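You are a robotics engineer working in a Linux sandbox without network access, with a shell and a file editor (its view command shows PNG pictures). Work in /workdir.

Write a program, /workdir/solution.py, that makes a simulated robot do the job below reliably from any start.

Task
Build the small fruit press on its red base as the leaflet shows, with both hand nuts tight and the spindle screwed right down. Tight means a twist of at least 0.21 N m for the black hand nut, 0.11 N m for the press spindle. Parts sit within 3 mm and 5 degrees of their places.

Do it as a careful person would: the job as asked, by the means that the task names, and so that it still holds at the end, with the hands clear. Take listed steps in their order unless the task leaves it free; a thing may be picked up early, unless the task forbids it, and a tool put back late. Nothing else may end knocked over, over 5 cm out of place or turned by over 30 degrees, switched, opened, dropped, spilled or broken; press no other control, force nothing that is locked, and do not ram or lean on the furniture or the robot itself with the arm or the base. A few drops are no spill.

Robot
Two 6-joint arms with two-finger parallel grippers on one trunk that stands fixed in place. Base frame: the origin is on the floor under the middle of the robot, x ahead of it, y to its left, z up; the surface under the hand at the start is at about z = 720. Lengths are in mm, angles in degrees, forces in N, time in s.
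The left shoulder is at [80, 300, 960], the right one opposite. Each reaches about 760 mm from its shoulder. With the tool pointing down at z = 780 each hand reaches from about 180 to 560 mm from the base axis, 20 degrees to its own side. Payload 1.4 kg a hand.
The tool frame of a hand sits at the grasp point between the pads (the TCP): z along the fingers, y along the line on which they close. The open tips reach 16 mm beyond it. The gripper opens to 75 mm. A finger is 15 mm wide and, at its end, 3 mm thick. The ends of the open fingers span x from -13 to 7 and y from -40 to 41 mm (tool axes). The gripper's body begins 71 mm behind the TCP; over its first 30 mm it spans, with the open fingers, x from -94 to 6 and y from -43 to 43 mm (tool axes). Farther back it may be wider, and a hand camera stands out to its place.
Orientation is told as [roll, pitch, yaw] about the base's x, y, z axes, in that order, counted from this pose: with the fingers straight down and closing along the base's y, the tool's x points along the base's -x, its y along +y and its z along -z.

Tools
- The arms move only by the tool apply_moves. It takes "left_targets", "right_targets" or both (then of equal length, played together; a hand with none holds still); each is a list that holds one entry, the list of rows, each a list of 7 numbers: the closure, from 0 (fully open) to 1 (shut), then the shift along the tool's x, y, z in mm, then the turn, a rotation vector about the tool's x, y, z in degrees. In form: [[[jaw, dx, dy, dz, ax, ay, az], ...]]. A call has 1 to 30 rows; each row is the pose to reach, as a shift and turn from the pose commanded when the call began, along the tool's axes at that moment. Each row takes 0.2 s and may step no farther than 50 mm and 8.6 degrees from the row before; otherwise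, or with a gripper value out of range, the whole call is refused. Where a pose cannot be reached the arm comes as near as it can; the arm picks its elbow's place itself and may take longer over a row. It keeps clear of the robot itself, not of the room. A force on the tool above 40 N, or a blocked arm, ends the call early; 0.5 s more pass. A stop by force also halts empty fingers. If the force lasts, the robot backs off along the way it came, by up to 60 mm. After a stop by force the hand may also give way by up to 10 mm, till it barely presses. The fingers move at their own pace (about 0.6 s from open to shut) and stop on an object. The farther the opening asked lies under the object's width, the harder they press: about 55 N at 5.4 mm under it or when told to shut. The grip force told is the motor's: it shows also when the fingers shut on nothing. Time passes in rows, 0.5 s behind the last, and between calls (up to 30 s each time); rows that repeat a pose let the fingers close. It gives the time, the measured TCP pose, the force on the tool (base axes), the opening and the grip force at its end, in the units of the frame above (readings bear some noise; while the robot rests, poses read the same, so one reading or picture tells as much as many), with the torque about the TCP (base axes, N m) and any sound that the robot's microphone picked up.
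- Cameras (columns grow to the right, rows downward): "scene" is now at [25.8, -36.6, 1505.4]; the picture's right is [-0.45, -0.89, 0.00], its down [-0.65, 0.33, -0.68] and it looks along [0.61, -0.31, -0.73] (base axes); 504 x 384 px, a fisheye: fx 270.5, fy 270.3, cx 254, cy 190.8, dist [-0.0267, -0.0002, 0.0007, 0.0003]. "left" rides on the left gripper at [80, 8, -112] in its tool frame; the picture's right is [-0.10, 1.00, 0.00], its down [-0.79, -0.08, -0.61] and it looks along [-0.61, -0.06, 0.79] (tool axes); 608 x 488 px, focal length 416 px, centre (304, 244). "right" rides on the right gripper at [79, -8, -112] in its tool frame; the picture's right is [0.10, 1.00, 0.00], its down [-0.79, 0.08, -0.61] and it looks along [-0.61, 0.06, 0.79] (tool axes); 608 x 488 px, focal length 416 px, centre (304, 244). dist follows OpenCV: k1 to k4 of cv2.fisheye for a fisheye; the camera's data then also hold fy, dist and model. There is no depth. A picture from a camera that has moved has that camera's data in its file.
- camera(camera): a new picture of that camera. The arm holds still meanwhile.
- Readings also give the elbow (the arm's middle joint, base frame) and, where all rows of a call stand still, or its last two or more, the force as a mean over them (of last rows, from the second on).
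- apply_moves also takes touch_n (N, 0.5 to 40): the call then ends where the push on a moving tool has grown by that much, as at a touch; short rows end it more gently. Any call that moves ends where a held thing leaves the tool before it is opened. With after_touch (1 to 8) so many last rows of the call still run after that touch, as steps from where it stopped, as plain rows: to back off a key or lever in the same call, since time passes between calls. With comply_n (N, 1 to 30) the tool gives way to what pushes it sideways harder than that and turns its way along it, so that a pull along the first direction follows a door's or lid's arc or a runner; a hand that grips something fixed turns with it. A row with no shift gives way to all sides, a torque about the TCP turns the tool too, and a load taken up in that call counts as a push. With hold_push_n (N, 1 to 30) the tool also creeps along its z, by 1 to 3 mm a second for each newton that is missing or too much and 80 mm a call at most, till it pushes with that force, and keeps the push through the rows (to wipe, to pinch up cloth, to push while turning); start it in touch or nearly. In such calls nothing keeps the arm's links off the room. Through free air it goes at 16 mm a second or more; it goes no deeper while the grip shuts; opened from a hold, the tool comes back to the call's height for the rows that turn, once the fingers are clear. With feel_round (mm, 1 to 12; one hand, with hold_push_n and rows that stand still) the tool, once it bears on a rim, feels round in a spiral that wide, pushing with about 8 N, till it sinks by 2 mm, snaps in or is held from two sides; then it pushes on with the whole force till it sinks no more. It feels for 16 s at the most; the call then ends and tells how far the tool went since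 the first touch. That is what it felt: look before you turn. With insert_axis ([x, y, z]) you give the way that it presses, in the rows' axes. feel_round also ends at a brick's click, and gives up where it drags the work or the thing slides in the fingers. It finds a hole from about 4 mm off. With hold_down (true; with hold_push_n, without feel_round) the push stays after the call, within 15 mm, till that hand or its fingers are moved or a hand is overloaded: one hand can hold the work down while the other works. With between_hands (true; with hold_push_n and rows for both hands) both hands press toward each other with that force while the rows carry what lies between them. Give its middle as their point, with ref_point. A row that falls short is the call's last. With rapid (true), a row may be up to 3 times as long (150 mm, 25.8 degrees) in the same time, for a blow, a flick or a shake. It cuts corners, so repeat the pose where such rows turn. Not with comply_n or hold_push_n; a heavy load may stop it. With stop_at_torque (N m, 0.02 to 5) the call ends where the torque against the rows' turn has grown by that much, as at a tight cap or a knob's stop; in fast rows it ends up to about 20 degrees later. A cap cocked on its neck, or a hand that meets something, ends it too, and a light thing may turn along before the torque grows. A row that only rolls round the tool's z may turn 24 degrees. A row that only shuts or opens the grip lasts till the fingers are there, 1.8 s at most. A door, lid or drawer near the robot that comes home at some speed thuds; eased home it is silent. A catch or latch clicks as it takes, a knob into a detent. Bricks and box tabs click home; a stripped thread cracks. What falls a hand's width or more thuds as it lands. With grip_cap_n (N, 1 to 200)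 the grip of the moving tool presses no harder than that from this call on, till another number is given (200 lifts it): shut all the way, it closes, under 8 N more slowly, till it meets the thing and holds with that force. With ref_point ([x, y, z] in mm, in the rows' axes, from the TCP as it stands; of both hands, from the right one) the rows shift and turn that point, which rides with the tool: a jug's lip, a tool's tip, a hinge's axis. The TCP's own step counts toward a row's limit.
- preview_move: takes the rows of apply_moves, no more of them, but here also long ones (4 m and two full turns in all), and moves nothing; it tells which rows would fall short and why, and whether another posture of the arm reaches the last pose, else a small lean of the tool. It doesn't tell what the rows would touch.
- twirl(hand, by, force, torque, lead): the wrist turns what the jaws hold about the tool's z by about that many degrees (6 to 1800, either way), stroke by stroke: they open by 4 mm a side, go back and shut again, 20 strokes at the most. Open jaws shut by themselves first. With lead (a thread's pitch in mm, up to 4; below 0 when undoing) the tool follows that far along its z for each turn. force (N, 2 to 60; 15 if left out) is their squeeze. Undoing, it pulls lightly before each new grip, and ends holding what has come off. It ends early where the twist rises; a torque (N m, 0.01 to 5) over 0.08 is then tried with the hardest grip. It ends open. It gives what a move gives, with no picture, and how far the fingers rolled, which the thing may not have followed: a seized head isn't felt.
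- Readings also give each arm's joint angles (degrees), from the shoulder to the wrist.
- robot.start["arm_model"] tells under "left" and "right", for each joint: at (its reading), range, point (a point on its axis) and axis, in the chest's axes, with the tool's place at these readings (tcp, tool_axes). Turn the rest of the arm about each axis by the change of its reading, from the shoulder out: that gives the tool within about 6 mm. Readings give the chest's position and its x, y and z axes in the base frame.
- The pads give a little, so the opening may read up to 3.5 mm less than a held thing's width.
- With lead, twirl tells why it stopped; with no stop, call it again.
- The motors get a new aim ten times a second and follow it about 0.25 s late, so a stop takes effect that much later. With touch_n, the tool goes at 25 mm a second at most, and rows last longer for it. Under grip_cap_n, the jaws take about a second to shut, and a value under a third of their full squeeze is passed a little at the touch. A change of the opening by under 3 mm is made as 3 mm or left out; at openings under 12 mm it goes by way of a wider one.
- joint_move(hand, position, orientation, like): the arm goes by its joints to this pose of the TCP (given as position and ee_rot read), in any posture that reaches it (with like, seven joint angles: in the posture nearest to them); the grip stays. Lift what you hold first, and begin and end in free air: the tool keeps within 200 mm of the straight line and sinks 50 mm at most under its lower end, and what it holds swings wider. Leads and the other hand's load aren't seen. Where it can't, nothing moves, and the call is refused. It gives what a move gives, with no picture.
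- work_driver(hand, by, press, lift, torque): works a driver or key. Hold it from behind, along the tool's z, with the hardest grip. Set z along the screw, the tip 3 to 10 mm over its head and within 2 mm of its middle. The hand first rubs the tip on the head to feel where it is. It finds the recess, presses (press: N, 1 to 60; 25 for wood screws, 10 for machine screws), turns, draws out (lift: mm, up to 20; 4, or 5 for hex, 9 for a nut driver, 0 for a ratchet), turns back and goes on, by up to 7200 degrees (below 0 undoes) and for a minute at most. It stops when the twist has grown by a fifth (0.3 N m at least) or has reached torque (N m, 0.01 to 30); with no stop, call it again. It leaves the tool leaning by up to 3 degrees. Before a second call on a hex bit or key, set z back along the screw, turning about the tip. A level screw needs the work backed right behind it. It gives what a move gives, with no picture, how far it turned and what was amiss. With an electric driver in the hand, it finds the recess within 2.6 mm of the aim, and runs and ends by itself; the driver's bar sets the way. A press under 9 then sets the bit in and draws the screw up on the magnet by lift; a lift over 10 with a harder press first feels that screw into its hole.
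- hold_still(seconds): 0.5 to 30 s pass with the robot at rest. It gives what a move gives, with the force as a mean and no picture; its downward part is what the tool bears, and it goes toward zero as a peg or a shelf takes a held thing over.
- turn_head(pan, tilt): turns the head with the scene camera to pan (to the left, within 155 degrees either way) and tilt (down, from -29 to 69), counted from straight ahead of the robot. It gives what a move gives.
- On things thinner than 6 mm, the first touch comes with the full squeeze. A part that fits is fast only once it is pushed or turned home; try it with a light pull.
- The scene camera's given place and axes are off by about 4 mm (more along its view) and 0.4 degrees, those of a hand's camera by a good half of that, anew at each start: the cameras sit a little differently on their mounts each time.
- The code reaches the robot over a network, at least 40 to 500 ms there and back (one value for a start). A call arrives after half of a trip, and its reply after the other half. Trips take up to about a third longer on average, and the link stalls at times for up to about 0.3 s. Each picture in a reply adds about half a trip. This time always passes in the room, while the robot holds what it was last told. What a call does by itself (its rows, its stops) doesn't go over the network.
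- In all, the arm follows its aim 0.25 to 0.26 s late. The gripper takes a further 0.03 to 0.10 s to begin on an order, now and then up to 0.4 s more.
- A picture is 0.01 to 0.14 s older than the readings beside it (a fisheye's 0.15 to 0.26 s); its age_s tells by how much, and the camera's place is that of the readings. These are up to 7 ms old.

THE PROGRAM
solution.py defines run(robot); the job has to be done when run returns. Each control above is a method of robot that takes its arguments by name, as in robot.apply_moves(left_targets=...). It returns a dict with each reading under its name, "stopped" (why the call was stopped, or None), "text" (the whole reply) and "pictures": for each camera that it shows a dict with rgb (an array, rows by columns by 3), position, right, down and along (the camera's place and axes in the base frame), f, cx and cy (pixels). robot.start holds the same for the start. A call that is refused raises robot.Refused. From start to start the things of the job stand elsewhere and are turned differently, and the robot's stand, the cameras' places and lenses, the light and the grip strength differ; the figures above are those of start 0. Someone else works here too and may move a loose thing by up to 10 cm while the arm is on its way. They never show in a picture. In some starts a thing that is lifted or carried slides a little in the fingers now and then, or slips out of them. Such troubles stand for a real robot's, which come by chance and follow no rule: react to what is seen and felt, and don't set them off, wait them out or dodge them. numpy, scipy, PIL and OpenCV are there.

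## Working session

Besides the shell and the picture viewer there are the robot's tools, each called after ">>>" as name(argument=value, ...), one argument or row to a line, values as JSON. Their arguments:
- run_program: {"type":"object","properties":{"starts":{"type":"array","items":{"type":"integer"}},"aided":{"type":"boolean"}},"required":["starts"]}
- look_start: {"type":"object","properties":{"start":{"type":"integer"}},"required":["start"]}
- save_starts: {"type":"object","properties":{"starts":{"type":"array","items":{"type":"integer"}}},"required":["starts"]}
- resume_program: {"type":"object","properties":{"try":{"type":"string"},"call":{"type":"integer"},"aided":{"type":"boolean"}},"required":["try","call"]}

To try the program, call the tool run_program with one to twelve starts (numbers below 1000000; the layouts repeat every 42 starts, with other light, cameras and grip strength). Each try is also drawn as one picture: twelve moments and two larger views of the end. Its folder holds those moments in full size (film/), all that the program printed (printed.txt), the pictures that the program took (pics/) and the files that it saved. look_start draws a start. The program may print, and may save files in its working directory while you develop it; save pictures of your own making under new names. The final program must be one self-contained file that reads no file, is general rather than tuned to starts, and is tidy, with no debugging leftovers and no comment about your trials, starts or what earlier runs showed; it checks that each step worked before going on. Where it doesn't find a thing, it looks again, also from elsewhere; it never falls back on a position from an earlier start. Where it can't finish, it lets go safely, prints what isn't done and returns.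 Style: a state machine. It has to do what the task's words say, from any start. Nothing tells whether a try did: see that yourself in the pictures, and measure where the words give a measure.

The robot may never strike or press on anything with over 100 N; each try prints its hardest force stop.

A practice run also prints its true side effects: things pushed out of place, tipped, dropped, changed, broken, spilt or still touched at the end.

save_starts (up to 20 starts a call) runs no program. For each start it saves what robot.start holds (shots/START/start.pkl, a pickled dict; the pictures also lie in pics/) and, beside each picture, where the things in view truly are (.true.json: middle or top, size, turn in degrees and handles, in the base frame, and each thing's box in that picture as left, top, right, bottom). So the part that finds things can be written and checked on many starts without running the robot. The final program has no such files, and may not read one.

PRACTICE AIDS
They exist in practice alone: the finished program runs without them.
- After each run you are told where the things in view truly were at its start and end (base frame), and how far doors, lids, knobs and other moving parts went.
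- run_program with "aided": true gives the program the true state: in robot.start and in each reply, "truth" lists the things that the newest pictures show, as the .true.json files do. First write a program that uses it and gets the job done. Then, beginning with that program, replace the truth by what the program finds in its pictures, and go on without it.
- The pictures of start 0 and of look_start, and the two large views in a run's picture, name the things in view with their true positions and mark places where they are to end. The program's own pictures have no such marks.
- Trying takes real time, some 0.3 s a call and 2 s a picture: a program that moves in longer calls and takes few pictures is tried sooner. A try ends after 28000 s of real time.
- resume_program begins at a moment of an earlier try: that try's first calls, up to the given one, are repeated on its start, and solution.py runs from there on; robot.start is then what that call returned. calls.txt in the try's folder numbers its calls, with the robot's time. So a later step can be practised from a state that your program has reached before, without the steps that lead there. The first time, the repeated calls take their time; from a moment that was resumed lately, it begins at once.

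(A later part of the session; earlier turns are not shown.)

View /workdir/dev/m.png

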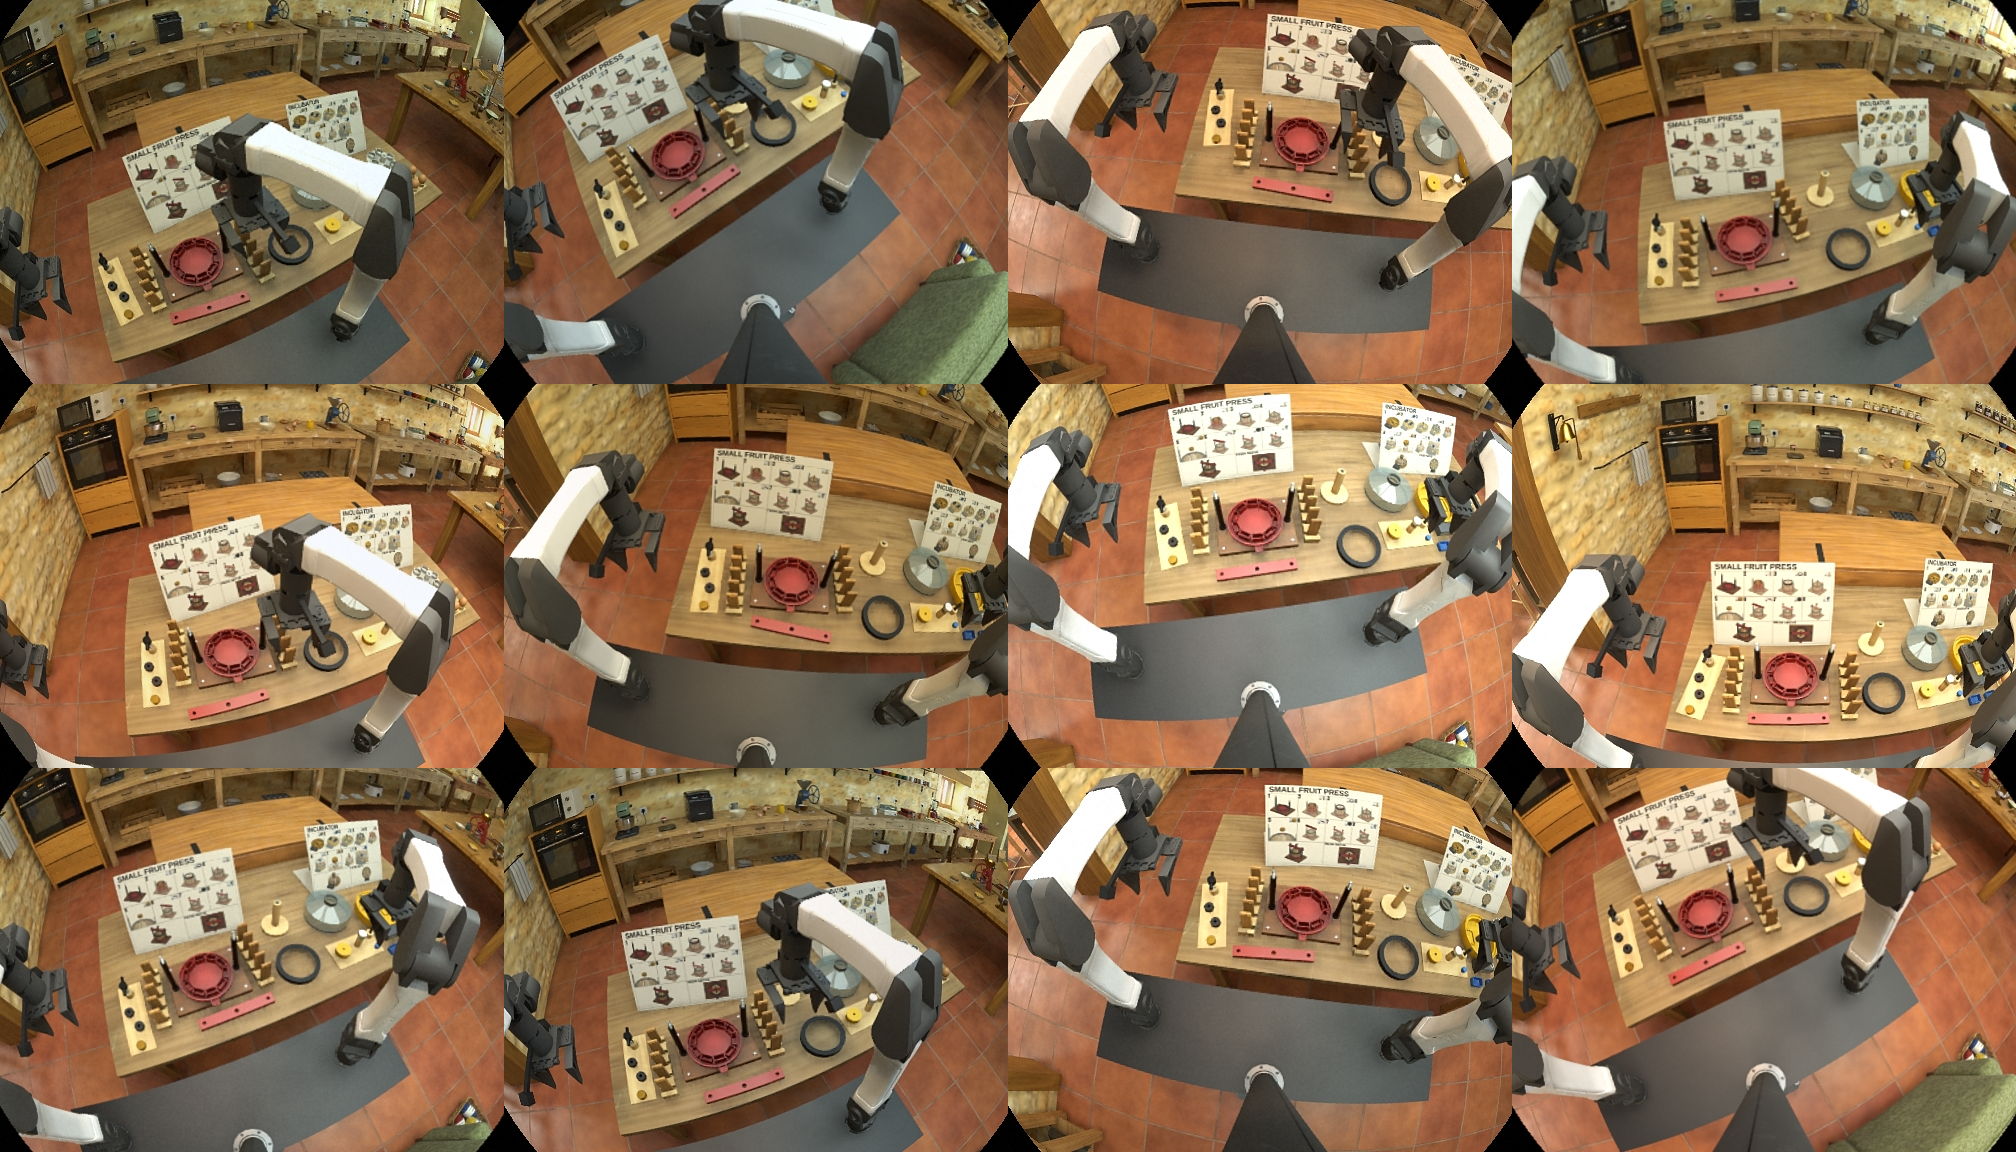

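```bash
cd /workdir; cat > dev/lib0.py <<'E'
import numpy as np, pickle
from scipy.spatial.transform import Rotation as Rot
R0=np.diag([-1.,1,-1])
def rpy(r,p,y): return Rot.from_euler('xyz',[r,p,y],degrees=True).as_matrix()@R0
class Arm:
    def __init__(s,robot,side):
        s.r=robot; s.side=side; s.last=robot.start; s.sync(); s.jaw=0.
    def sync(s):
        s.p=np.array(s.last[s.side+'_position'],float); s.R=rpy(*s.last[s.side+'_ee_rot'])
    def go(s,p,R=None,jaw=None,step=40,hold=0,**kw):
        R=s.R if R is None else R; p=np.array(p,float)
        if jaw is not None: s.jaw=jaw
        d=s.R.T@(p-s.p); w=Rot.from_matrix(s.R.T@R).as_rotvec(degrees=True)
        n=int(max(1,np.ceil(np.linalg.norm(d)/step),np.ceil(np.linalg.norm(w)/8)))
        rows=[[s.jaw,*(d*k/n),*(w*k/n)] for k in range(1,n+1)]
        rows+= [rows[-1]]*hold
        s.last=s.r.apply_moves(**{s.side+'_targets':[[list(map(float,r)) for r in rows]]},**kw)
        s.p,s.R=p,R
        if s.last['stopped']: print('STOP',s.last['stopped']); s.sync()
        return s.last
E
cat dev/lib0.py > solution.py; cat >> solution.py <<'E'
def run(robot):
    L=Arm(robot,'left'); R=Arm(robot,'right')
    r=R.go([240,-480,1030],rpy(0,0,0))
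    print(r['text']); print(r.keys(), r['pictures'].keys())
    r=robot.turn_head(pan=0,tilt=50); print(r['text'],r['pictures'].keys())
    for p,o in [([560,40,1000],(0,-25,0)),([620,90,930],(0,-25,0)),([620,-60,930],(0,-25,0)),([600,90,880],(0,-25,0)),([600,-60,880],(0,-25,0))]:
        r=L.go(p,rpy(*o)); print(r['text'])
        r=robot.camera(camera='left'); print(r['text'])
E
```

```text
(no output)
```

>>> run_program(
  starts=[0],
  aided=true,
)

```text
start 0: the program ran to its end; ended at 15 s after 12 calls; force stops 0; side effects: none; picture: runs/004_start0/film.png
truly, at the start (base frame, mm): brass thrust cap middle [391.0, 213.0, 733.0], turned -81.0 degrees; oak stave middle [388.0, 108.0, 778.0], turned 3.0 degrees; oak stave middle [431.0, 110.0, 778.0], turned 3.0 degrees; iron hoop middle [404.0, -368.0, 730.0], turned -100.0 degrees; oak stave middle [474.0, 112.0, 778.0], turned 3.0 degrees; oak stave middle [517.0, 114.0, 778.0], turned 3.0 degrees; wooden plunger middle [575.0, -355.0, 789.0], turned -92.0 degrees; oak stave middle [383.0, -233.0, 778.0], turned 1.0 degrees; oak stave middle [426.0, -232.0, 778.0], turned 1.0 degrees; oak stave middle [560.0, 116.0, 778.0], turned 3.0 degrees; oak stave middle [469.0, -231.0, 778.0], turned 1.0 degrees; oak stave middle [512.0, -230.0, 778.0], turned 1.0 degrees; oak stave middle [340.0, -234.0, 778.0], turned 1.0 degrees; red crossbar middle [316.0, -37.0, 729.0], turned -95.0 degrees; black hand nut middle [452.0, 211.0, 736.0], turned -81.0 degrees; black hand nut middle [505.0, 244.0, 736.0], turned -81.0 degrees
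truly, at the end (base frame, mm): brass thrust cap middle [391.0, 213.0, 733.0], turned -81.0 degrees; oak stave middle [388.0, 108.0, 778.0], turned 3.0 degrees; oak stave middle [431.0, 110.0, 778.0], turned 3.0 degrees; iron hoop middle [404.0, -368.0, 730.0], turned -100.0 degrees; oak stave middle [474.0, 112.0, 778.0], turned 3.0 degrees; oak stave middle [517.0, 114.0, 778.0], turned 3.0 degrees; wooden plunger middle [575.0, -355.0, 789.0], turned -92.0 degrees; oak stave middle [383.0, -233.0, 778.0], turned 1.0 degrees; oak stave middle [426.0, -232.0, 778.0], turned 1.0 degrees; oak stave middle [560.0, 116.0, 778.0], turned 3.0 degrees; oak stave middle [469.0, -231.0, 778.0], turned 1.0 degrees; oak stave middle [512.0, -230.0, 778.0], turned 1.0 degrees; oak stave middle [340.0, -234.0, 778.0], turned 1.0 degrees; red crossbar middle [316.0, -37.0, 729.0], turned -95.0 degrees; black hand nut middle [452.0, 211.0, 736.0], turned -81.0 degrees; black hand nut middle [505.0, 244.0, 736.0], turned -81.0 degrees
.0, 0.0], [0.0, 0.0, 1.0]]
head pan, tilt: [-0.1, 50.1]
taken
t: 9.9
left_position: [547.8, 104.4, 933.1]
left_ee_rot: [-0.5, -19.4, -0.2]
left_wrist_force: [-3.3, 2.0, 0.7]
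left_moment: [-0.05, -0.1, 0.05]
left_opening: 75.0
left_grip_force: 0.0
left_joint angles: [22.3, 64.0, 0.0, 16.7, 81.1, 96.7, 20.9]
left_elbow: [298.0, 203.1, 1075.9]
left hand out of reach, approached as far as the arm can: row 2 (row 2: the arm can't take that pose from this posture; short by 25.0 mm and 0.0 degrees)
right_position: [238.0, -481.2, 1029.1]
right_ee_rot: [-0.4, 0.5, -0.3]
right_wrist_force: [-1.2, 1.9, -1.7]
right_moment: [-0.07, 0.06, -0.01]
right_opening: 75.0
right_grip_force: 0.0
right_joint angles: [-38.9, 4.2, 0.0, 89.1, 86.8, 90.7, -38.6]
right_elbow: [91.1, -324.8, 1223.1]
left joints allow a turn about the tool's z of: [0.0, -90.0]
chest position: [0.1, 0.2, 959.8]
chest axes: [[1.0, 0.0, 0.0], [0.0, 1.0, 0.0], [0.0, 0.0, 1.0]]
head pan, tilt: [-0.1, 50.1]
taken
t: 12.1
left_position: [521.4, 256.2, 878.4]
left_ee_rot: [0.1, -18.4, 0.1]
left_wrist_force: [-3.4, -0.2, -1.4]
left_moment: [0.02, 0.03, 0.06]
left_opening: 75.0
left_grip_force: 0.0
left_joint angles: [5.6, 37.9, 0.0, 76.8, 47.0, 91.9, 5.4]
left_elbow: [240.9, 282.0, 1167.9]
right_position: [238.3, -481.0, 1029.1]
right_ee_rot: [-0.4, 0.5, -0.3]
right_wrist_force: [-0.6, 1.0, -0.5]
right_moment: [-0.03, 0.03, 0.0]
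right_opening: 75.0
right_grip_force: 0.0
right_joint angles: [-38.8, 4.2, 0.0, 89.1, 86.8, 90.7, -38.5]
right_elbow: [91.1, -324.8, 1223.1]
left joints allow a turn about the tool's z of: [120.0, -110.0]
chest position: [0.1, 0.2, 959.8]
chest axes: [[1.0, 0.0, 0.0], [0.0, 1.0, 0.0], [0.0, 0.0, 1.0]]
head pan, tilt: [-0.1, 50.1]
taken
t: 14.2
left_position: [521.7, 104.5, 884.2]
left_ee_rot: [-0.4, -19.1, -0.2]
left_wrist_force: [-6.2, 3.4, -1.7]
left_moment: [-0.03, -0.02, -0.06]
left_opening: 75.0
left_grip_force: 0.1
left_joint angles: [23.4, 47.4, 0.0, 59.2, 55.5, 97.0, 22.0]
left_elbow: [257.0, 214.8, 1139.0]
right_position: [238.3, -481.1, 1029.2]
right_ee_rot: [-0.4, 0.5, -0.3]
right_wrist_force: [0.1, 0.5, -0.5]
right_moment: [-0.06, 0.05, -0.01]
right_opening: 75.0
right_grip_force: 0.1
right_joint angles: [-38.8, 4.2, 0.0, 89.1, 86.8, 90.7, -38.5]
right_elbow: [91.1, -324.8, 1223.1]
left joints allow a turn about the tool's z of: [140.0, -90.0]
chest position: [0.1, 0.2, 959.8]
chest axes: [[1.0, 0.0, 0.0], [0.0, 1.0, 0.0], [0.0, 0.0, 1.0]]
head pan, tilt: [-0.1, 50.1]
taken
```

```bash
cd /workdir; ls -R runs/004_start0; cat runs/004_start0/calls.txt | cut -c1-300; grep -v -E "^(right_|chest|head)" runs/004_start0/printed.txt | head -70
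```

```text
runs/004_start0:
calls.txt
film
film.png
pics
printed.txt
solution.py

runs/004_start0/film:
00_0s.png
01_0s.png
02_6s.png
03_6s.png
04_6s.png
05_6s.png
06_12s.png
07_12s.png
08_12s.png
09_12s.png
10_15s.png
11_15s.png

runs/004_start0/pics:
000_left.json
000_left.png
000_right.json
000_right.png
000_scene.json
000_scene.png
005_left.json
005_left.png
007_left.json
007_left.png
009_left.json
009_left.png
012_left.json
012_left.png
014_left.json
014_left.png
1 2.3 s apply_moves
2 3.9 s turn_head
3 6.3 s apply_moves
4 6.7 s camera
5 8.2 s apply_moves
6 8.6 s camera
7 9.9 s apply_moves
8 10.3 s camera
9 12.1 s apply_moves
10 12.4 s camera
11 14.2 s apply_moves
12 14.5 s camera
t: 2.3
left_position: [307.6, 298.2, 1029.9]
left_ee_rot: [-0.2, -0.2, -0.4]
left_wrist_force: [-0.7, -0.2, -0.1]
left_moment: [0.03, 0.0, 0.02]
left_opening: 75.0
left_grip_force: 0.0
left_joint angles: [0.3, 5.0, 0.0, 87.9, 86.9, 89.8, -0.1]
left_elbow: [103.0, 299.9, 1222.8]
right joints allow a turn about the tool's z of: [170.0, -80.0]
dict_keys(['stopped', 'text', 't', 'left_position', 'left_ee_rot', 'left_wrist_force', 'left_moment', 'left_opening', 'left_grip_force', 'left_joint angles', 'left_elbow', 'right_position', 'right_ee_rot', 'right_wrist_force', 'right_moment', 'right_opening', 'right_grip_force', 'right_joint angles', 'right_elbow', "right joints allow a turn about the tool's z of", 'chest position', 'chest axes', 'head pan, tilt', 'truth', 'pictures']) dict_keys([])
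t: 3.9
left_position: [307.6, 298.1, 1029.9]
left_ee_rot: [-0.2, -0.2, -0.4]
left_wrist_force: [-0.4, 0.4, -0.5]
left_moment: [0.03, -0.04, 0.0]
left_opening: 75.0
left_grip_force: 0.1
left_joint angles: [0.3, 5.0, 0.0, 87.9, 86.9, 89.8, -0.1]
left_elbow: [103.0, 299.9, 1222.8]
t: 6.3
left_position: [497.6, 105.4, 1007.9]
left_ee_rot: [-0.5, -19.1, 0.1]
left_wrist_force: [-5.3, 2.5, -2.8]
left_moment: [0.01, -0.07, 0.05]
left_opening: 75.0
left_grip_force: 0.1
left_joint angles: [24.5, 50.1, 0.0, 25.1, 87.1, 97.4, 23.3]
left_elbow: [263.0, 208.2, 1128.8]
left hand out of reach, approached as far as the arm can: row 8 (row 8: joint 4 at its end (1 is at the shoulder); short by 19.0 mm and 1.0 degrees)
left joints allow a turn about the tool's z of: [10.0, -90.0]
taken
t: 8.2
left_position: [548.7, 155.3, 936.4]
left_ee_rot: [-0.1, -19.4, 0.1]
left_wrist_force: [-2.5, 0.4, 1.1]
left_moment: [0.04, 0.03, 0.01]
left_opening: 75.0
left_grip_force: 0.0
left_joint angles: [16.9, 51.3, 0.0, 40.4, 69.7, 95.5, 16.1]
left_elbow: [275.9, 233.9, 1125.0]
left joints allow a turn about the tool's z of: [140.0, -100.0]
taken
t: 9.9
left_position: [547.8, 104.4, 933.1]
left_ee_rot: [-0.5, -19.4, -0.2]
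left_wrist_force: [-3.3, 2.0, 0.7]
left_moment: [-0.05, -0.1, 0.05]
left_opening: 75.0
left_grip_force: 0.0
left_joint angles: [22.3, 64.0, 0.0, 16.7, 81.1, 96.7, 20.9]
left_elbow: [298.0, 203.1, 1075.9]
left hand out of reach, approached as far as the arm can: row 2 (row 2: the arm can't take that pose from this posture; short by 25.0 mm and 0.0 degrees)
left joints allow a turn about the tool's z of: [0.0, -90.0]
taken
t: 12.1
left_position: [521.4, 256.2, 878.4]
left_ee_rot: [0.1, -18.4, 0.1]
left_wrist_force: [-3.4, -0.2, -1.4]
left_moment: [0.02, 0.03, 0.06]
left_opening: 75.0
left_grip_force: 0.0
left_joint angles: [5.6, 37.9, 0.0, 76.8, 47.0, 91.9, 5.4]
left_elbow: [240.9, 282.0, 1167.9]
left joints allow a turn about the tool's z of: [120.0, -110.0]
taken
t: 14.2
left_position: [521.7, 104.5, 884.2]
left_ee_rot: [-0.4, -19.1, -0.2]
left_wrist_force: [-6.2, 3.4, -1.7]
```

View /workdir/runs/004_start0/film.png

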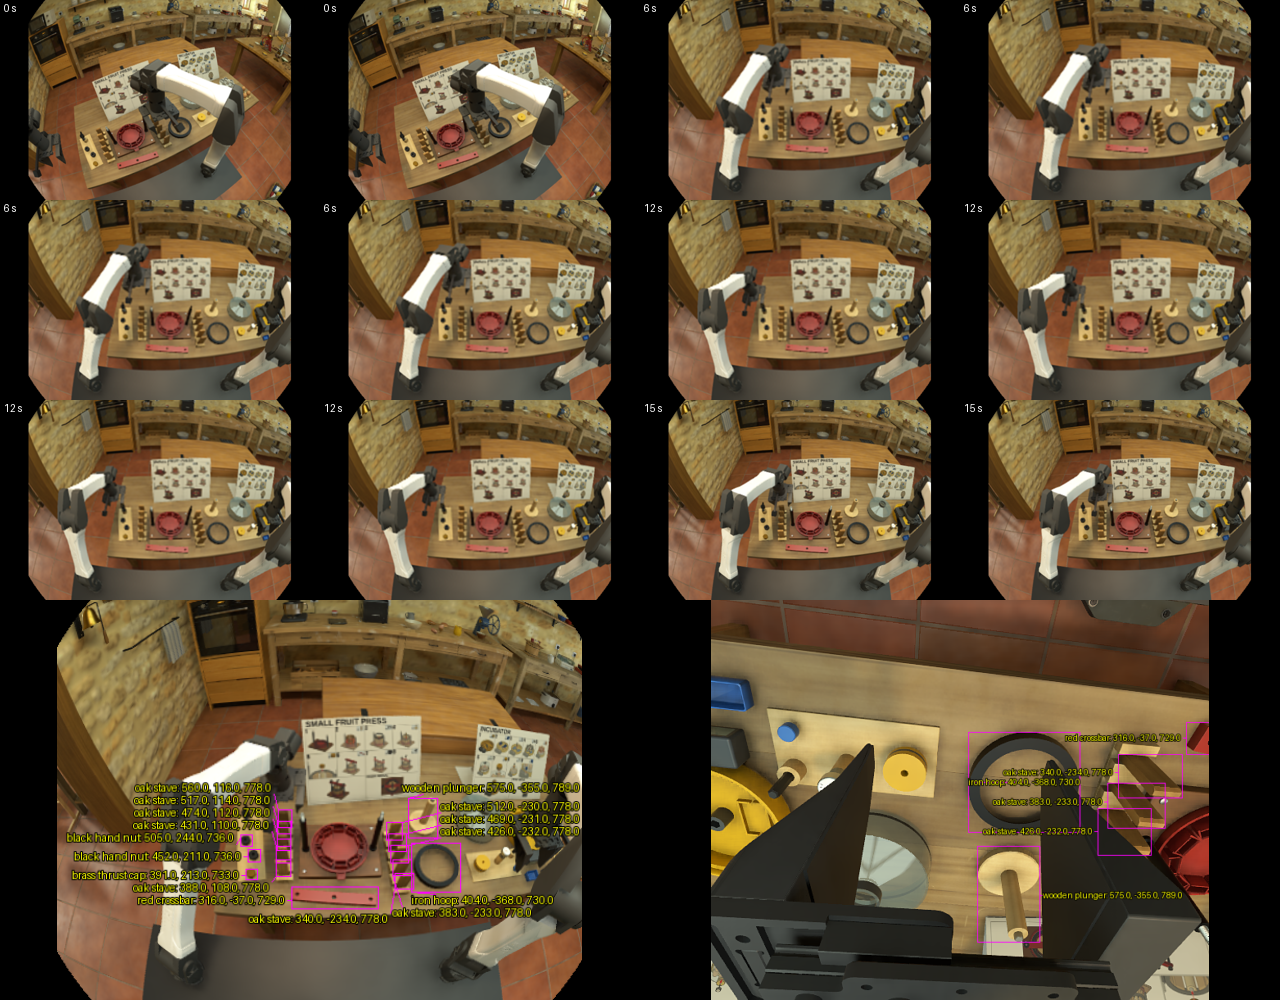

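```bash
cd /workdir; cat > dev/kin.py <<'E'
import numpy as np, pickle
from scipy.spatial.transform import Rotation as Rot
R0=np.diag([-1.,1,-1])
def rpy(r,p,y): return Rot.from_euler('xyz',[r,p,y],degrees=True).as_matrix()@R0
J=[0,1,3,4,5,6]
class Kin:
    def __init__(s,start,side):
        m=start['arm_model'][side]
        C=np.array(start['chest axes']).T; c=np.array(start['chest position'])
        s.q0=np.array(m['at'])[J]; s.rng=np.array(m['range'])[J]
        s.pt=np.array(m['point'])[J]@C.T+c; s.ax=np.array(m['axis'])[J]@C.T
        s.ax/=np.linalg.norm(s.ax,axis=1)[:,None]
        s.p0=C@np.array(m['tcp'])+c; s.R0=Rot.from_matrix(C@np.array(m['tool_axes']).T).as_matrix()
    def fk(s,q):
        R=np.eye(3); t=np.zeros(3); A=[];P=[]
        for i in range(6):
            A.append(R@s.ax[i]); P.append(R@s.pt[i]+t)
            Ri=Rot.from_rotvec(s.ax[i]*np.radians(q[i]-s.q0[i])).as_matrix()
            t=t+R@(s.pt[i]-Ri@s.pt[i]); R=R@Ri
        p=R@s.p0+t
        A=np.array(A);P=np.array(P)
        return p,R@s.R0,np.vstack([np.cross(A,p-P).T,A.T]),P
    def ik(s,p,R,q=None):
        q=np.array(s.q0 if q is None else q,float)
        for it in range(60):
            p1,R1,Jm,_=s.fk(q)
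            e=np.r_[p-p1,200*Rot.from_matrix(R@R1.T).as_rotvec()]
            if np.linalg.norm(e)<0.05: break
            Jm=Jm*np.array([1,1,1,200,200,200])[:,None]
            dq=np.degrees(np.linalg.solve(Jm.T@Jm+25*np.eye(6),Jm.T@e))
            q=np.clip(q+dq*min(1,20/np.abs(dq).max()),s.rng[:,0],s.rng[:,1])
        return q,np.linalg.norm(e)
E
cat > dev/t1.py <<'E'
from kin import *
s=pickle.load(open('../shots/0/start.pkl','rb'))
k=Kin(s,'left')
print(k.fk([24.5, 50.1,  25.1, 87.1, 97.4, 23.3])[:2], k.fk([23.4, 47.4, 59.2, 55.5, 97.0, 22.0])[0])
for pitch in [0,-10,-20,-30,-45]:
  o=''
  for z in [730,780,830,880,930,980,1030,1080]:
    ok=[r for r in range(100,760,10) if k.ik(np.array([60+r,300,z]),rpy(0,pitch,0))[1]<0.5]
    o+=f' z{z}:{ok[0]}-{ok[-1]}' if ok else f' z{z}:none'
  print(pitch,o)
E
cd dev; python3 t1.py
```

```text
(array([ 497.72625892,  105.20738154, 1007.66020316]), array([[-9.44808286e-01,  2.39040330e-03,  3.27615001e-01],
       [-1.90954529e-04,  9.99969195e-01, -7.84684790e-03],
       [-3.27623666e-01, -7.47632648e-03, -9.44778724e-01]])) [522.03738504 104.42071132 883.97704392]
0  z730:100-490 z780:100-480 z830:100-480 z880:100-460 z930:100-430 z980:100-380 z1030:180-270 z1080:none
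-10  z730:110-530 z780:100-530 z830:100-520 z880:100-500 z930:100-480 z980:100-450 z1030:110-390 z1080:none
-20  z730:150-570 z780:120-570 z830:100-560 z880:100-550 z930:100-530 z980:100-500 z1030:100-470 z1080:150-400
-30  z730:190-610 z780:180-610 z830:100-600 z880:100-590 z930:100-570 z980:100-550 z1030:100-520 z1080:100-480
-45  z730:240-670 z780:250-670 z830:210-670 z880:130-660 z930:100-640 z980:100-620 z1030:100-590 z1080:100-560
```

View /workdir/runs/004_start0/pics/009_left.png

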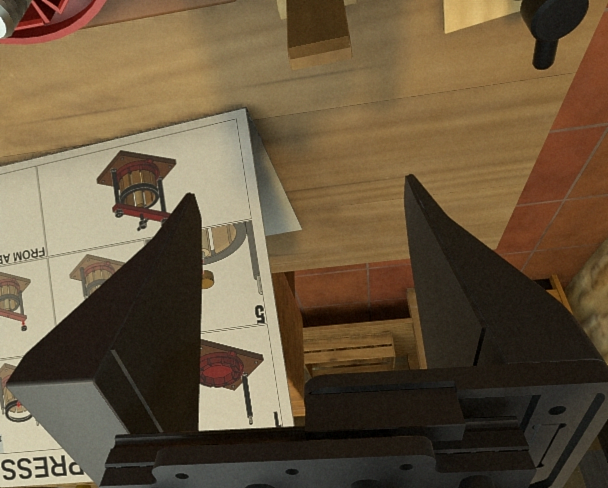

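```bash
cd /workdir; cat > dev/lib0.py <<'E'
import numpy as np, pickle
from scipy.spatial.transform import Rotation as Rot
E
sed -n '3,100p' dev/kin.py >> dev/lib0.py; cat >> dev/lib0.py <<'E'
class Arm:
    def __init__(s,robot,side):
        s.r=robot; s.side=side; s.last=robot.start; s.sync(); s.jaw=0.; s.k=Kin(robot.start,side) if 'arm_model' in robot.start else None
    def sync(s):
        s.p=np.array(s.last[s.side+'_position'],float); s.R=rpy(*s.last[s.side+'_ee_rot'])
    def go(s,p,R=None,jaw=None,step=40,hold=0,**kw):
        R=s.R if R is None else R; p=np.array(p,float)
        if jaw is not None: s.jaw=jaw
        if s.k and s.k.ik(p,R)[1]>0.5: print('unreachable',p); return None
        d=s.R.T@(p-s.p); w=Rot.from_matrix(s.R.T@R).as_rotvec(degrees=True)
        n=int(max(1,np.ceil(np.linalg.norm(d)/step),np.ceil(np.linalg.norm(w)/8)))
        rows=[[s.jaw,*(d*k/n),*(w*k/n)] for k in range(1,n+1)]
        rows+= [rows[-1]]*hold
        s.last=s.r.apply_moves(**{s.side+'_targets':[[list(map(float,r)) for r in rows]]},**kw)
        s.p,s.R=p,R
        if s.last['stopped'] or 'out of reach' in s.last['text']: print('STOP',s.last['stopped'],[l for l in s.last['text'].split('\n') if 'reach' in l]); s.sync()
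        print(s.side,'cmd',p,'err',np.round(np.array(s.last[s.side+'_position'])-p,1),np.round(Rot.from_matrix(rpy(*s.last[s.side+'_ee_rot'])@R.T).as_rotvec(degrees=True),1),s.last[s.side+'_wrist_force'])
        return s.last
LOG=[]
def snap(robot,cam):
    r=robot.camera(camera=cam); LOG.append(r); pickle.dump(LOG,open('log.pkl','wb')); return r
E
cat dev/lib0.py > solution.py; cat >> solution.py <<'E'
def run(robot):
    L=Arm(robot,'left'); R=Arm(robot,'right')
    R.go([240,-480,1030],rpy(0,0,0))
    robot.turn_head(pan=0,tilt=50); snap(robot,'scene')
    L.go([330,250,1030],rpy(0,-30,0))
    for p,o in [([520,100,1060],(0,-50,-15)),([590,100,1040],(0,-55,-15)),([570,40,1040],(0,-55,-25)),([590,100,990],(0,-50,-15)),([570,20,990],(0,-50,-25)),([450,20,1020],(0,-20,-25)),([400,20,960],(0,-10,-35)),([450,100,960],(0,-10,-15)),([450,230,900],(0,-10,0)),([530,230,870],(0,-15,0))]:
        if L.go(p,rpy(*o)): snap(robot,'left')
    L.go([330,250,1000],rpy(0,-10,0))
    for p,o in [([330,-380,950],(0,0,0)),([480,-350,980],(0,-10,0)),([400,-230,950],(0,0,10)),([400,-80,960],(0,-5,25)),([400,-60,900],(0,0,0)),([300,-60,880],(0,0,0))]:
        if R.go(p,rpy(*o)): snap(robot,'right')
E
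```

```text
(no output)
```

>>> run_program(
  starts=[0],
  aided=true,
)

```text
start 0: the program ran to its end; ended at 39 s after 35 calls; force stops 0; side effects: none; picture: runs/005_start0/film.png
truly, at the start (base frame, mm): brass thrust cap middle [391.0, 213.0, 733.0], turned -81.0 degrees; oak stave middle [388.0, 108.0, 778.0], turned 3.0 degrees; oak stave middle [431.0, 110.0, 778.0], turned 3.0 degrees; iron hoop middle [404.0, -368.0, 730.0], turned -100.0 degrees; oak stave middle [474.0, 112.0, 778.0], turned 3.0 degrees; oak stave middle [517.0, 114.0, 778.0], turned 3.0 degrees; wooden plunger middle [575.0, -355.0, 789.0], turned -92.0 degrees; oak stave middle [383.0, -233.0, 778.0], turned 1.0 degrees; oak stave middle [426.0, -232.0, 778.0], turned 1.0 degrees; oak stave middle [560.0, 116.0, 778.0], turned 3.0 degrees; oak stave middle [469.0, -231.0, 778.0], turned 1.0 degrees; oak stave middle [512.0, -230.0, 778.0], turned 1.0 degrees; oak stave middle [340.0, -234.0, 778.0], turned 1.0 degrees; red crossbar middle [316.0, -37.0, 729.0], turned -95.0 degrees; black hand nut middle [452.0, 211.0, 736.0], turned -81.0 degrees; black hand nut middle [505.0, 244.0, 736.0], turned -81.0 degrees
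truly, at the end (base frame, mm): brass thrust cap middle [391.0, 213.0, 733.0], turned -81.0 degrees; oak stave middle [388.0, 108.0, 778.0], turned 3.0 degrees; oak stave middle [431.0, 110.0, 778.0], turned 3.0 degrees; iron hoop middle [404.0, -368.0, 730.0], turned -100.0 degrees; oak stave middle [474.0, 112.0, 778.0], turned 3.0 degrees; oak stave middle [517.0, 114.0, 778.0], turned 3.0 degrees; wooden plunger middle [575.0, -355.0, 789.0], turned -92.0 degrees; oak stave middle [383.0, -233.0, 778.0], turned 1.0 degrees; oak stave middle [426.0, -232.0, 778.0], turned 1.0 degrees; oak stave middle [560.0, 116.0, 778.0], turned 3.0 degrees; oak stave middle [469.0, -231.0, 778.0], turned 1.0 degrees; oak stave middle [340.0, -234.0, 778.0], turned 1.0 degrees; red crossbar middle [316.0, -37.0, 729.0], turned -95.0 degrees; black hand nut middle [452.0, 211.0, 736.0], turned -81.0 degrees; black hand nut middle [505.0, 244.0, 736.0], turned -81.0 degrees; press spindle middle [577.0, 243.0, 763.0], turned -81.0 degrees
right cmd [ 240. -480. 1030.] err [-2.  -0.7 -1.1] [-0.4  0.6 -0.3] [-2.2, 2.3, -2.2]
left cmd [ 330.  250. 1030.] err [0.5 1.  0.3] [-0.4  0.4 -0. ] [3.9, -0.1, 3.3]
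left cmd [ 520.  100. 1060.] err [-0.6  3.3 -0.1] [-0.   0.2  0.4] [0.5, 0.1, 1.4]
left cmd [ 590.  100. 1040.] err [-2.1  1.3  0. ] [0.2 0.5 0.2] [-7.8, 2.9, -3.6]
left cmd [ 570.   40. 1040.] err [-1.   2.   1.3] [ 0.1 -0.   0.2] [1.0, -1.7, 1.2]
left cmd [590. 100. 990.] err [-2.3 -1.   3.5] [-0.1 -0.2 -0.4] [-8.4, 3.5, -2.2]
left cmd [570.  20. 990.] err [-0.1  0.9  3.9] [-0.2 -0.5  0.4] [6.6, -2.2, 1.8]
unreachable [ 450.   20. 1020.]
left cmd [400.  20. 960.] err [1.8 1.9 2.1] [ 0.  -0.5  0.1] [-6.6, 5.8, -3.8]
left cmd [450. 100. 960.] err [-0.3  0.1 -2.2] [ 0.1  0.2 -0.3] [-4.9, 2.8, -2.5]
left cmd [450. 230. 900.] err [ 0.2  0.3 -0.5] [0.1 0.3 0.3] [7.3, -1.0, 1.0]
left cmd [530. 230. 870.] err [-0.8 -1.7  1.3] [-0.3 -0.   0.1] [-7.5, 1.4, -2.1]
left cmd [ 330.  250. 1000.] err [3.4 0.6 1. ] [ 0.1 -0.4 -0.1] [1.0, 0.3, -0.4]
right cmd [ 330. -380.  950.] err [-0.6 -0.7  1.6] [-0.2 -0.2  0.2] [-0.9, 0.4, 1.6]
right cmd [ 480. -350.  980.] err [ 0.2 -2.1  1. ] [-0.2 -0.4  0.1] [-9.1, 1.1, -3.9]
right cmd [ 400. -230.  950.] err [ 1.4  1.3 -0.1] [ 0.3 -0.   0.1] [6.7, 0.4, 1.5]
right cmd [400. -80. 960.] err [0.8 2.6 2. ] [ 0.4 -0.4  0.3] [0.2, -1.5, -0.9]
right cmd [400. -60. 900.] err [ 0.6 -0.4  3.3] [ 0.  -0.2  0.4] [-1.9, 1.0, 1.5]
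right cmd [300. -60. 880.] err [ 0.9 -1.8 -1.8] [-0.3  0.4  0. ] [3.7, 3.8, -0.3]
```

```bash
cd /workdir; ls runs/005_start0; cat > dev/mm.py <<'E'
import sys,cv2,numpy as np
# usage: mm.py out cols rot(0/1) files...
out,cols,rot=sys.argv[1],int(sys.argv[2]),int(sys.argv[3]); ims=[]
for f in sys.argv[4:]:
    im=cv2.imread(f)
    if rot: im=im[::-1,::-1].copy()
    if im.shape[:2]!=(488,608): im=cv2.resize(im,(608,488))
    cv2.putText(im,f.split('/')[-1],(4,14),0,0.5,(0,255,255),1); ims.append(im)
while len(ims)%cols: ims.append(ims[0]*0)
cv2.imwrite(out,np.vstack([np.hstack(ims[i:i+cols]) for i in range(0,len(ims),cols)]))
E
ls runs/005_start0/pics/*.png; python3 dev/mm.py dev/m.png 2 1 $(ls runs/005_start0/pics/*left.png | sed -n 2,5p)
```

```text
calls.txt
film
film.png
log.pkl
pics
printed.txt
solution.py
runs/005_start0/pics/000_left.png
runs/005_start0/pics/000_right.png
runs/005_start0/pics/000_scene.png
runs/005_start0/pics/003_scene.png
runs/005_start0/pics/006_left.png
runs/005_start0/pics/009_left.png
runs/005_start0/pics/011_left.png
runs/005_start0/pics/013_left.png
runs/005_start0/pics/016_left.png
runs/005_start0/pics/018_left.png
runs/005_start0/pics/020_left.png
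runs/005_start0/pics/023_left.png
runs/005_start0/pics/025_left.png
runs/005_start0/pics/029_right.png
runs/005_start0/pics/031_right.png
runs/005_start0/pics/033_right.png
runs/005_start0/pics/036_right.png
runs/005_start0/pics/038_right.png
runs/005_start0/pics/040_right.png
```

View /workdir/dev/m.png

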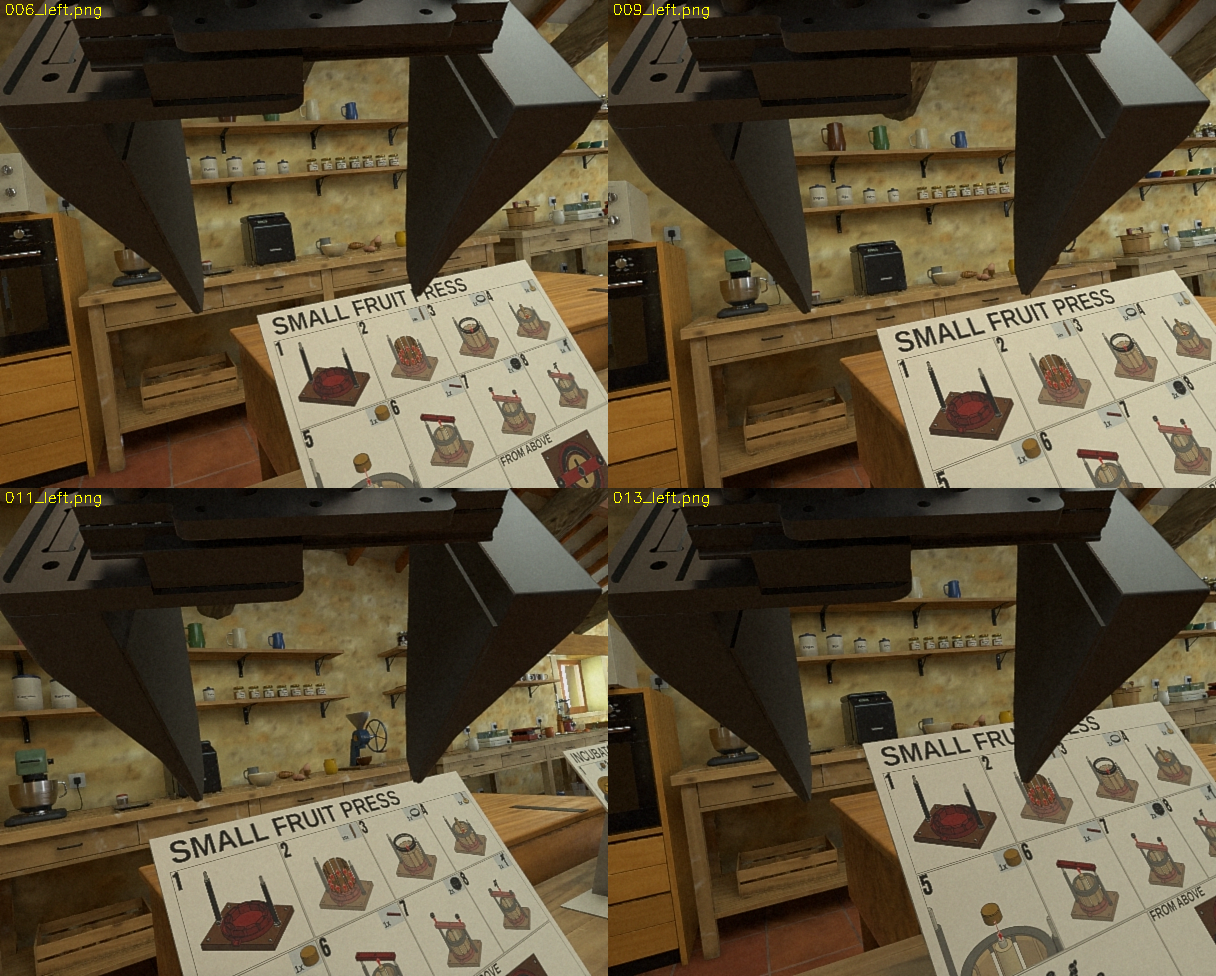

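```bash
cd /workdir; python3 dev/mm.py dev/m.png 3 1 $(ls runs/005_start0/pics/*left.png | sed -n 7,10p) $(ls runs/005_start0/pics/*right.png | sed -n 2,3p);  python3 dev/mm.py dev/m2.png 2 1 $(ls runs/005_start0/pics/*right.png | sed -n 4,7p)
```

```text
(no output)
```

View /workdir/dev/m.png

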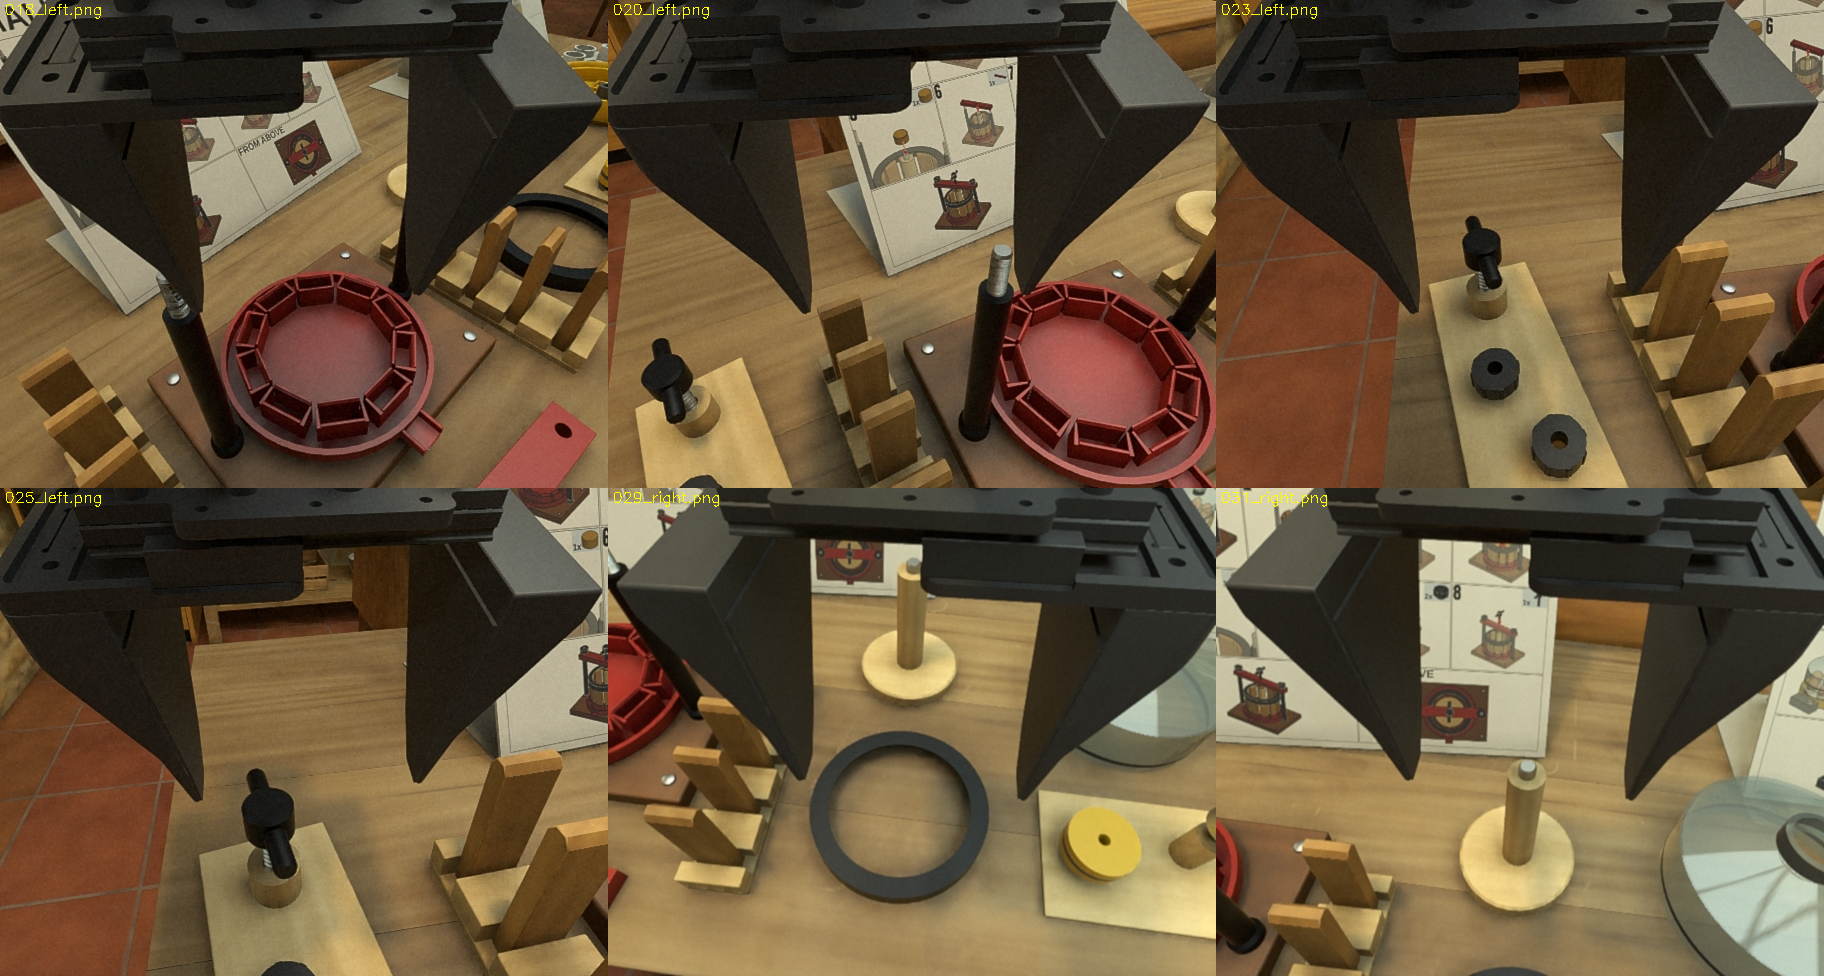

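View /workdir/dev/m2.png

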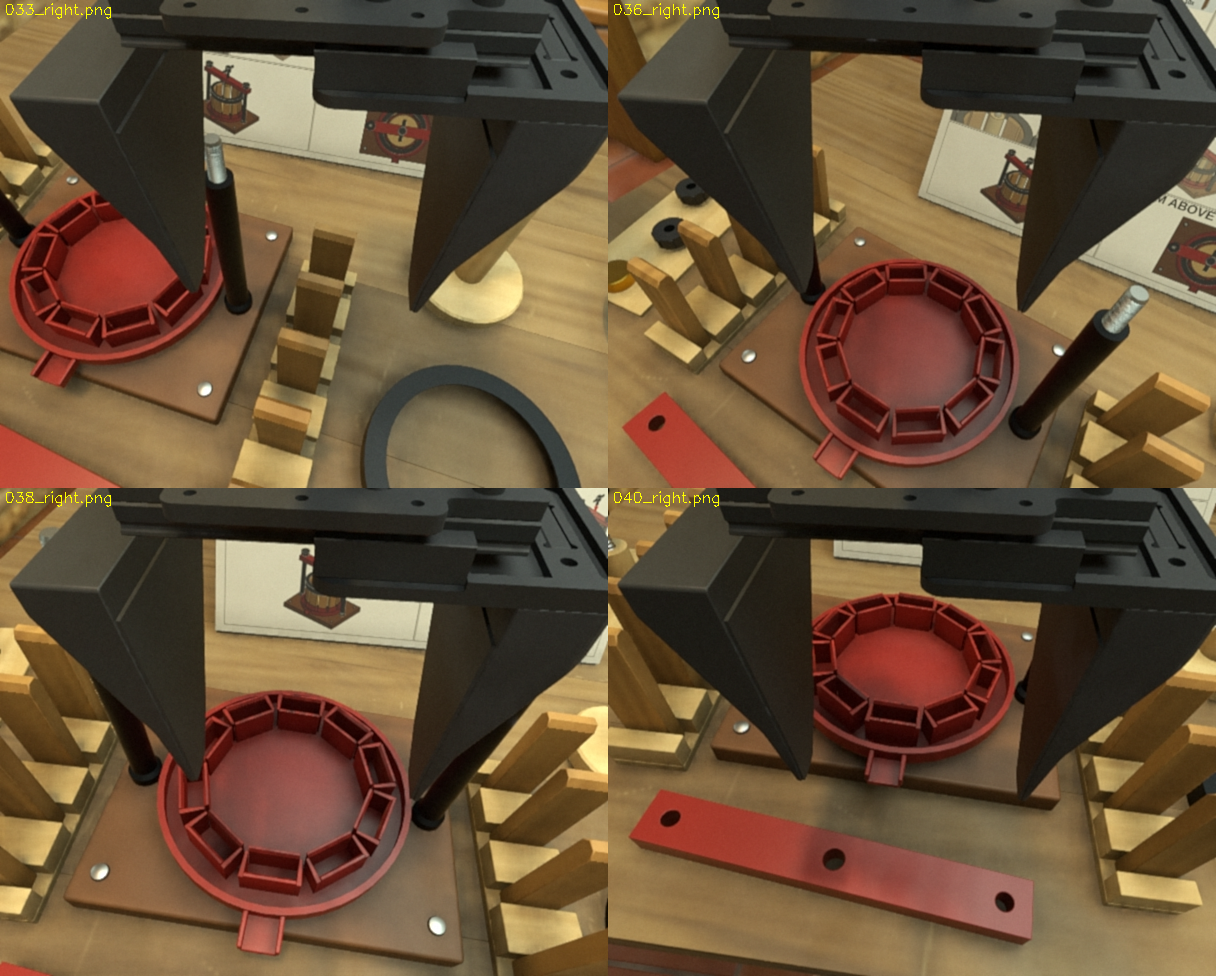

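```bash
cd /workdir; cat dev/lib0.py > solution.py; cat >> solution.py <<'E'
def run(robot):
    L=Arm(robot,'left'); R=Arm(robot,'right')
    R.go([240,-480,1030],rpy(0,0,0))
    L.go([330,250,1030],rpy(0,-30,0))
    L.go([570,100,1000],rpy(0,-40,-10))
    for p,o in [([640,80,980],(0,-42,-10)),([630,30,975],(0,-42,-20)),([640,80,915],(0,-42,-10)),([620,0,930],(0,-42,-20)),([630,100,860],(0,-30,-10))]:
        if L.go(p,rpy(*o)): snap(robot,'left')
    L.go([560,120,960],rpy(0,-30,0))
    L.go([400,230,950],rpy(0,-10,0))
    for p,o in [([400,190,850],(0,-20,-70)),([430,175,820],(0,-35,-85)),([340,215,770],(0,-10,0)),([530,260,830],(0,-30,-45))]:
        if L.go(p,rpy(*o)): snap(robot,'left')
    L.go([400,300,950],rpy(0,-10,0))
    R.go([450,-300,1030],rpy(0,-30,0))
    R.go([570,-150,1000],rpy(0,-40,0))
    for p,o in [([650,-130,980],(0,-42,0)),([650,-130,915],(0,-42,0)),([640,-130,860],(0,-30,0))]:
        if R.go(p,rpy(*o)): snap(robot,'right')
E
```

```text
(no output)
```

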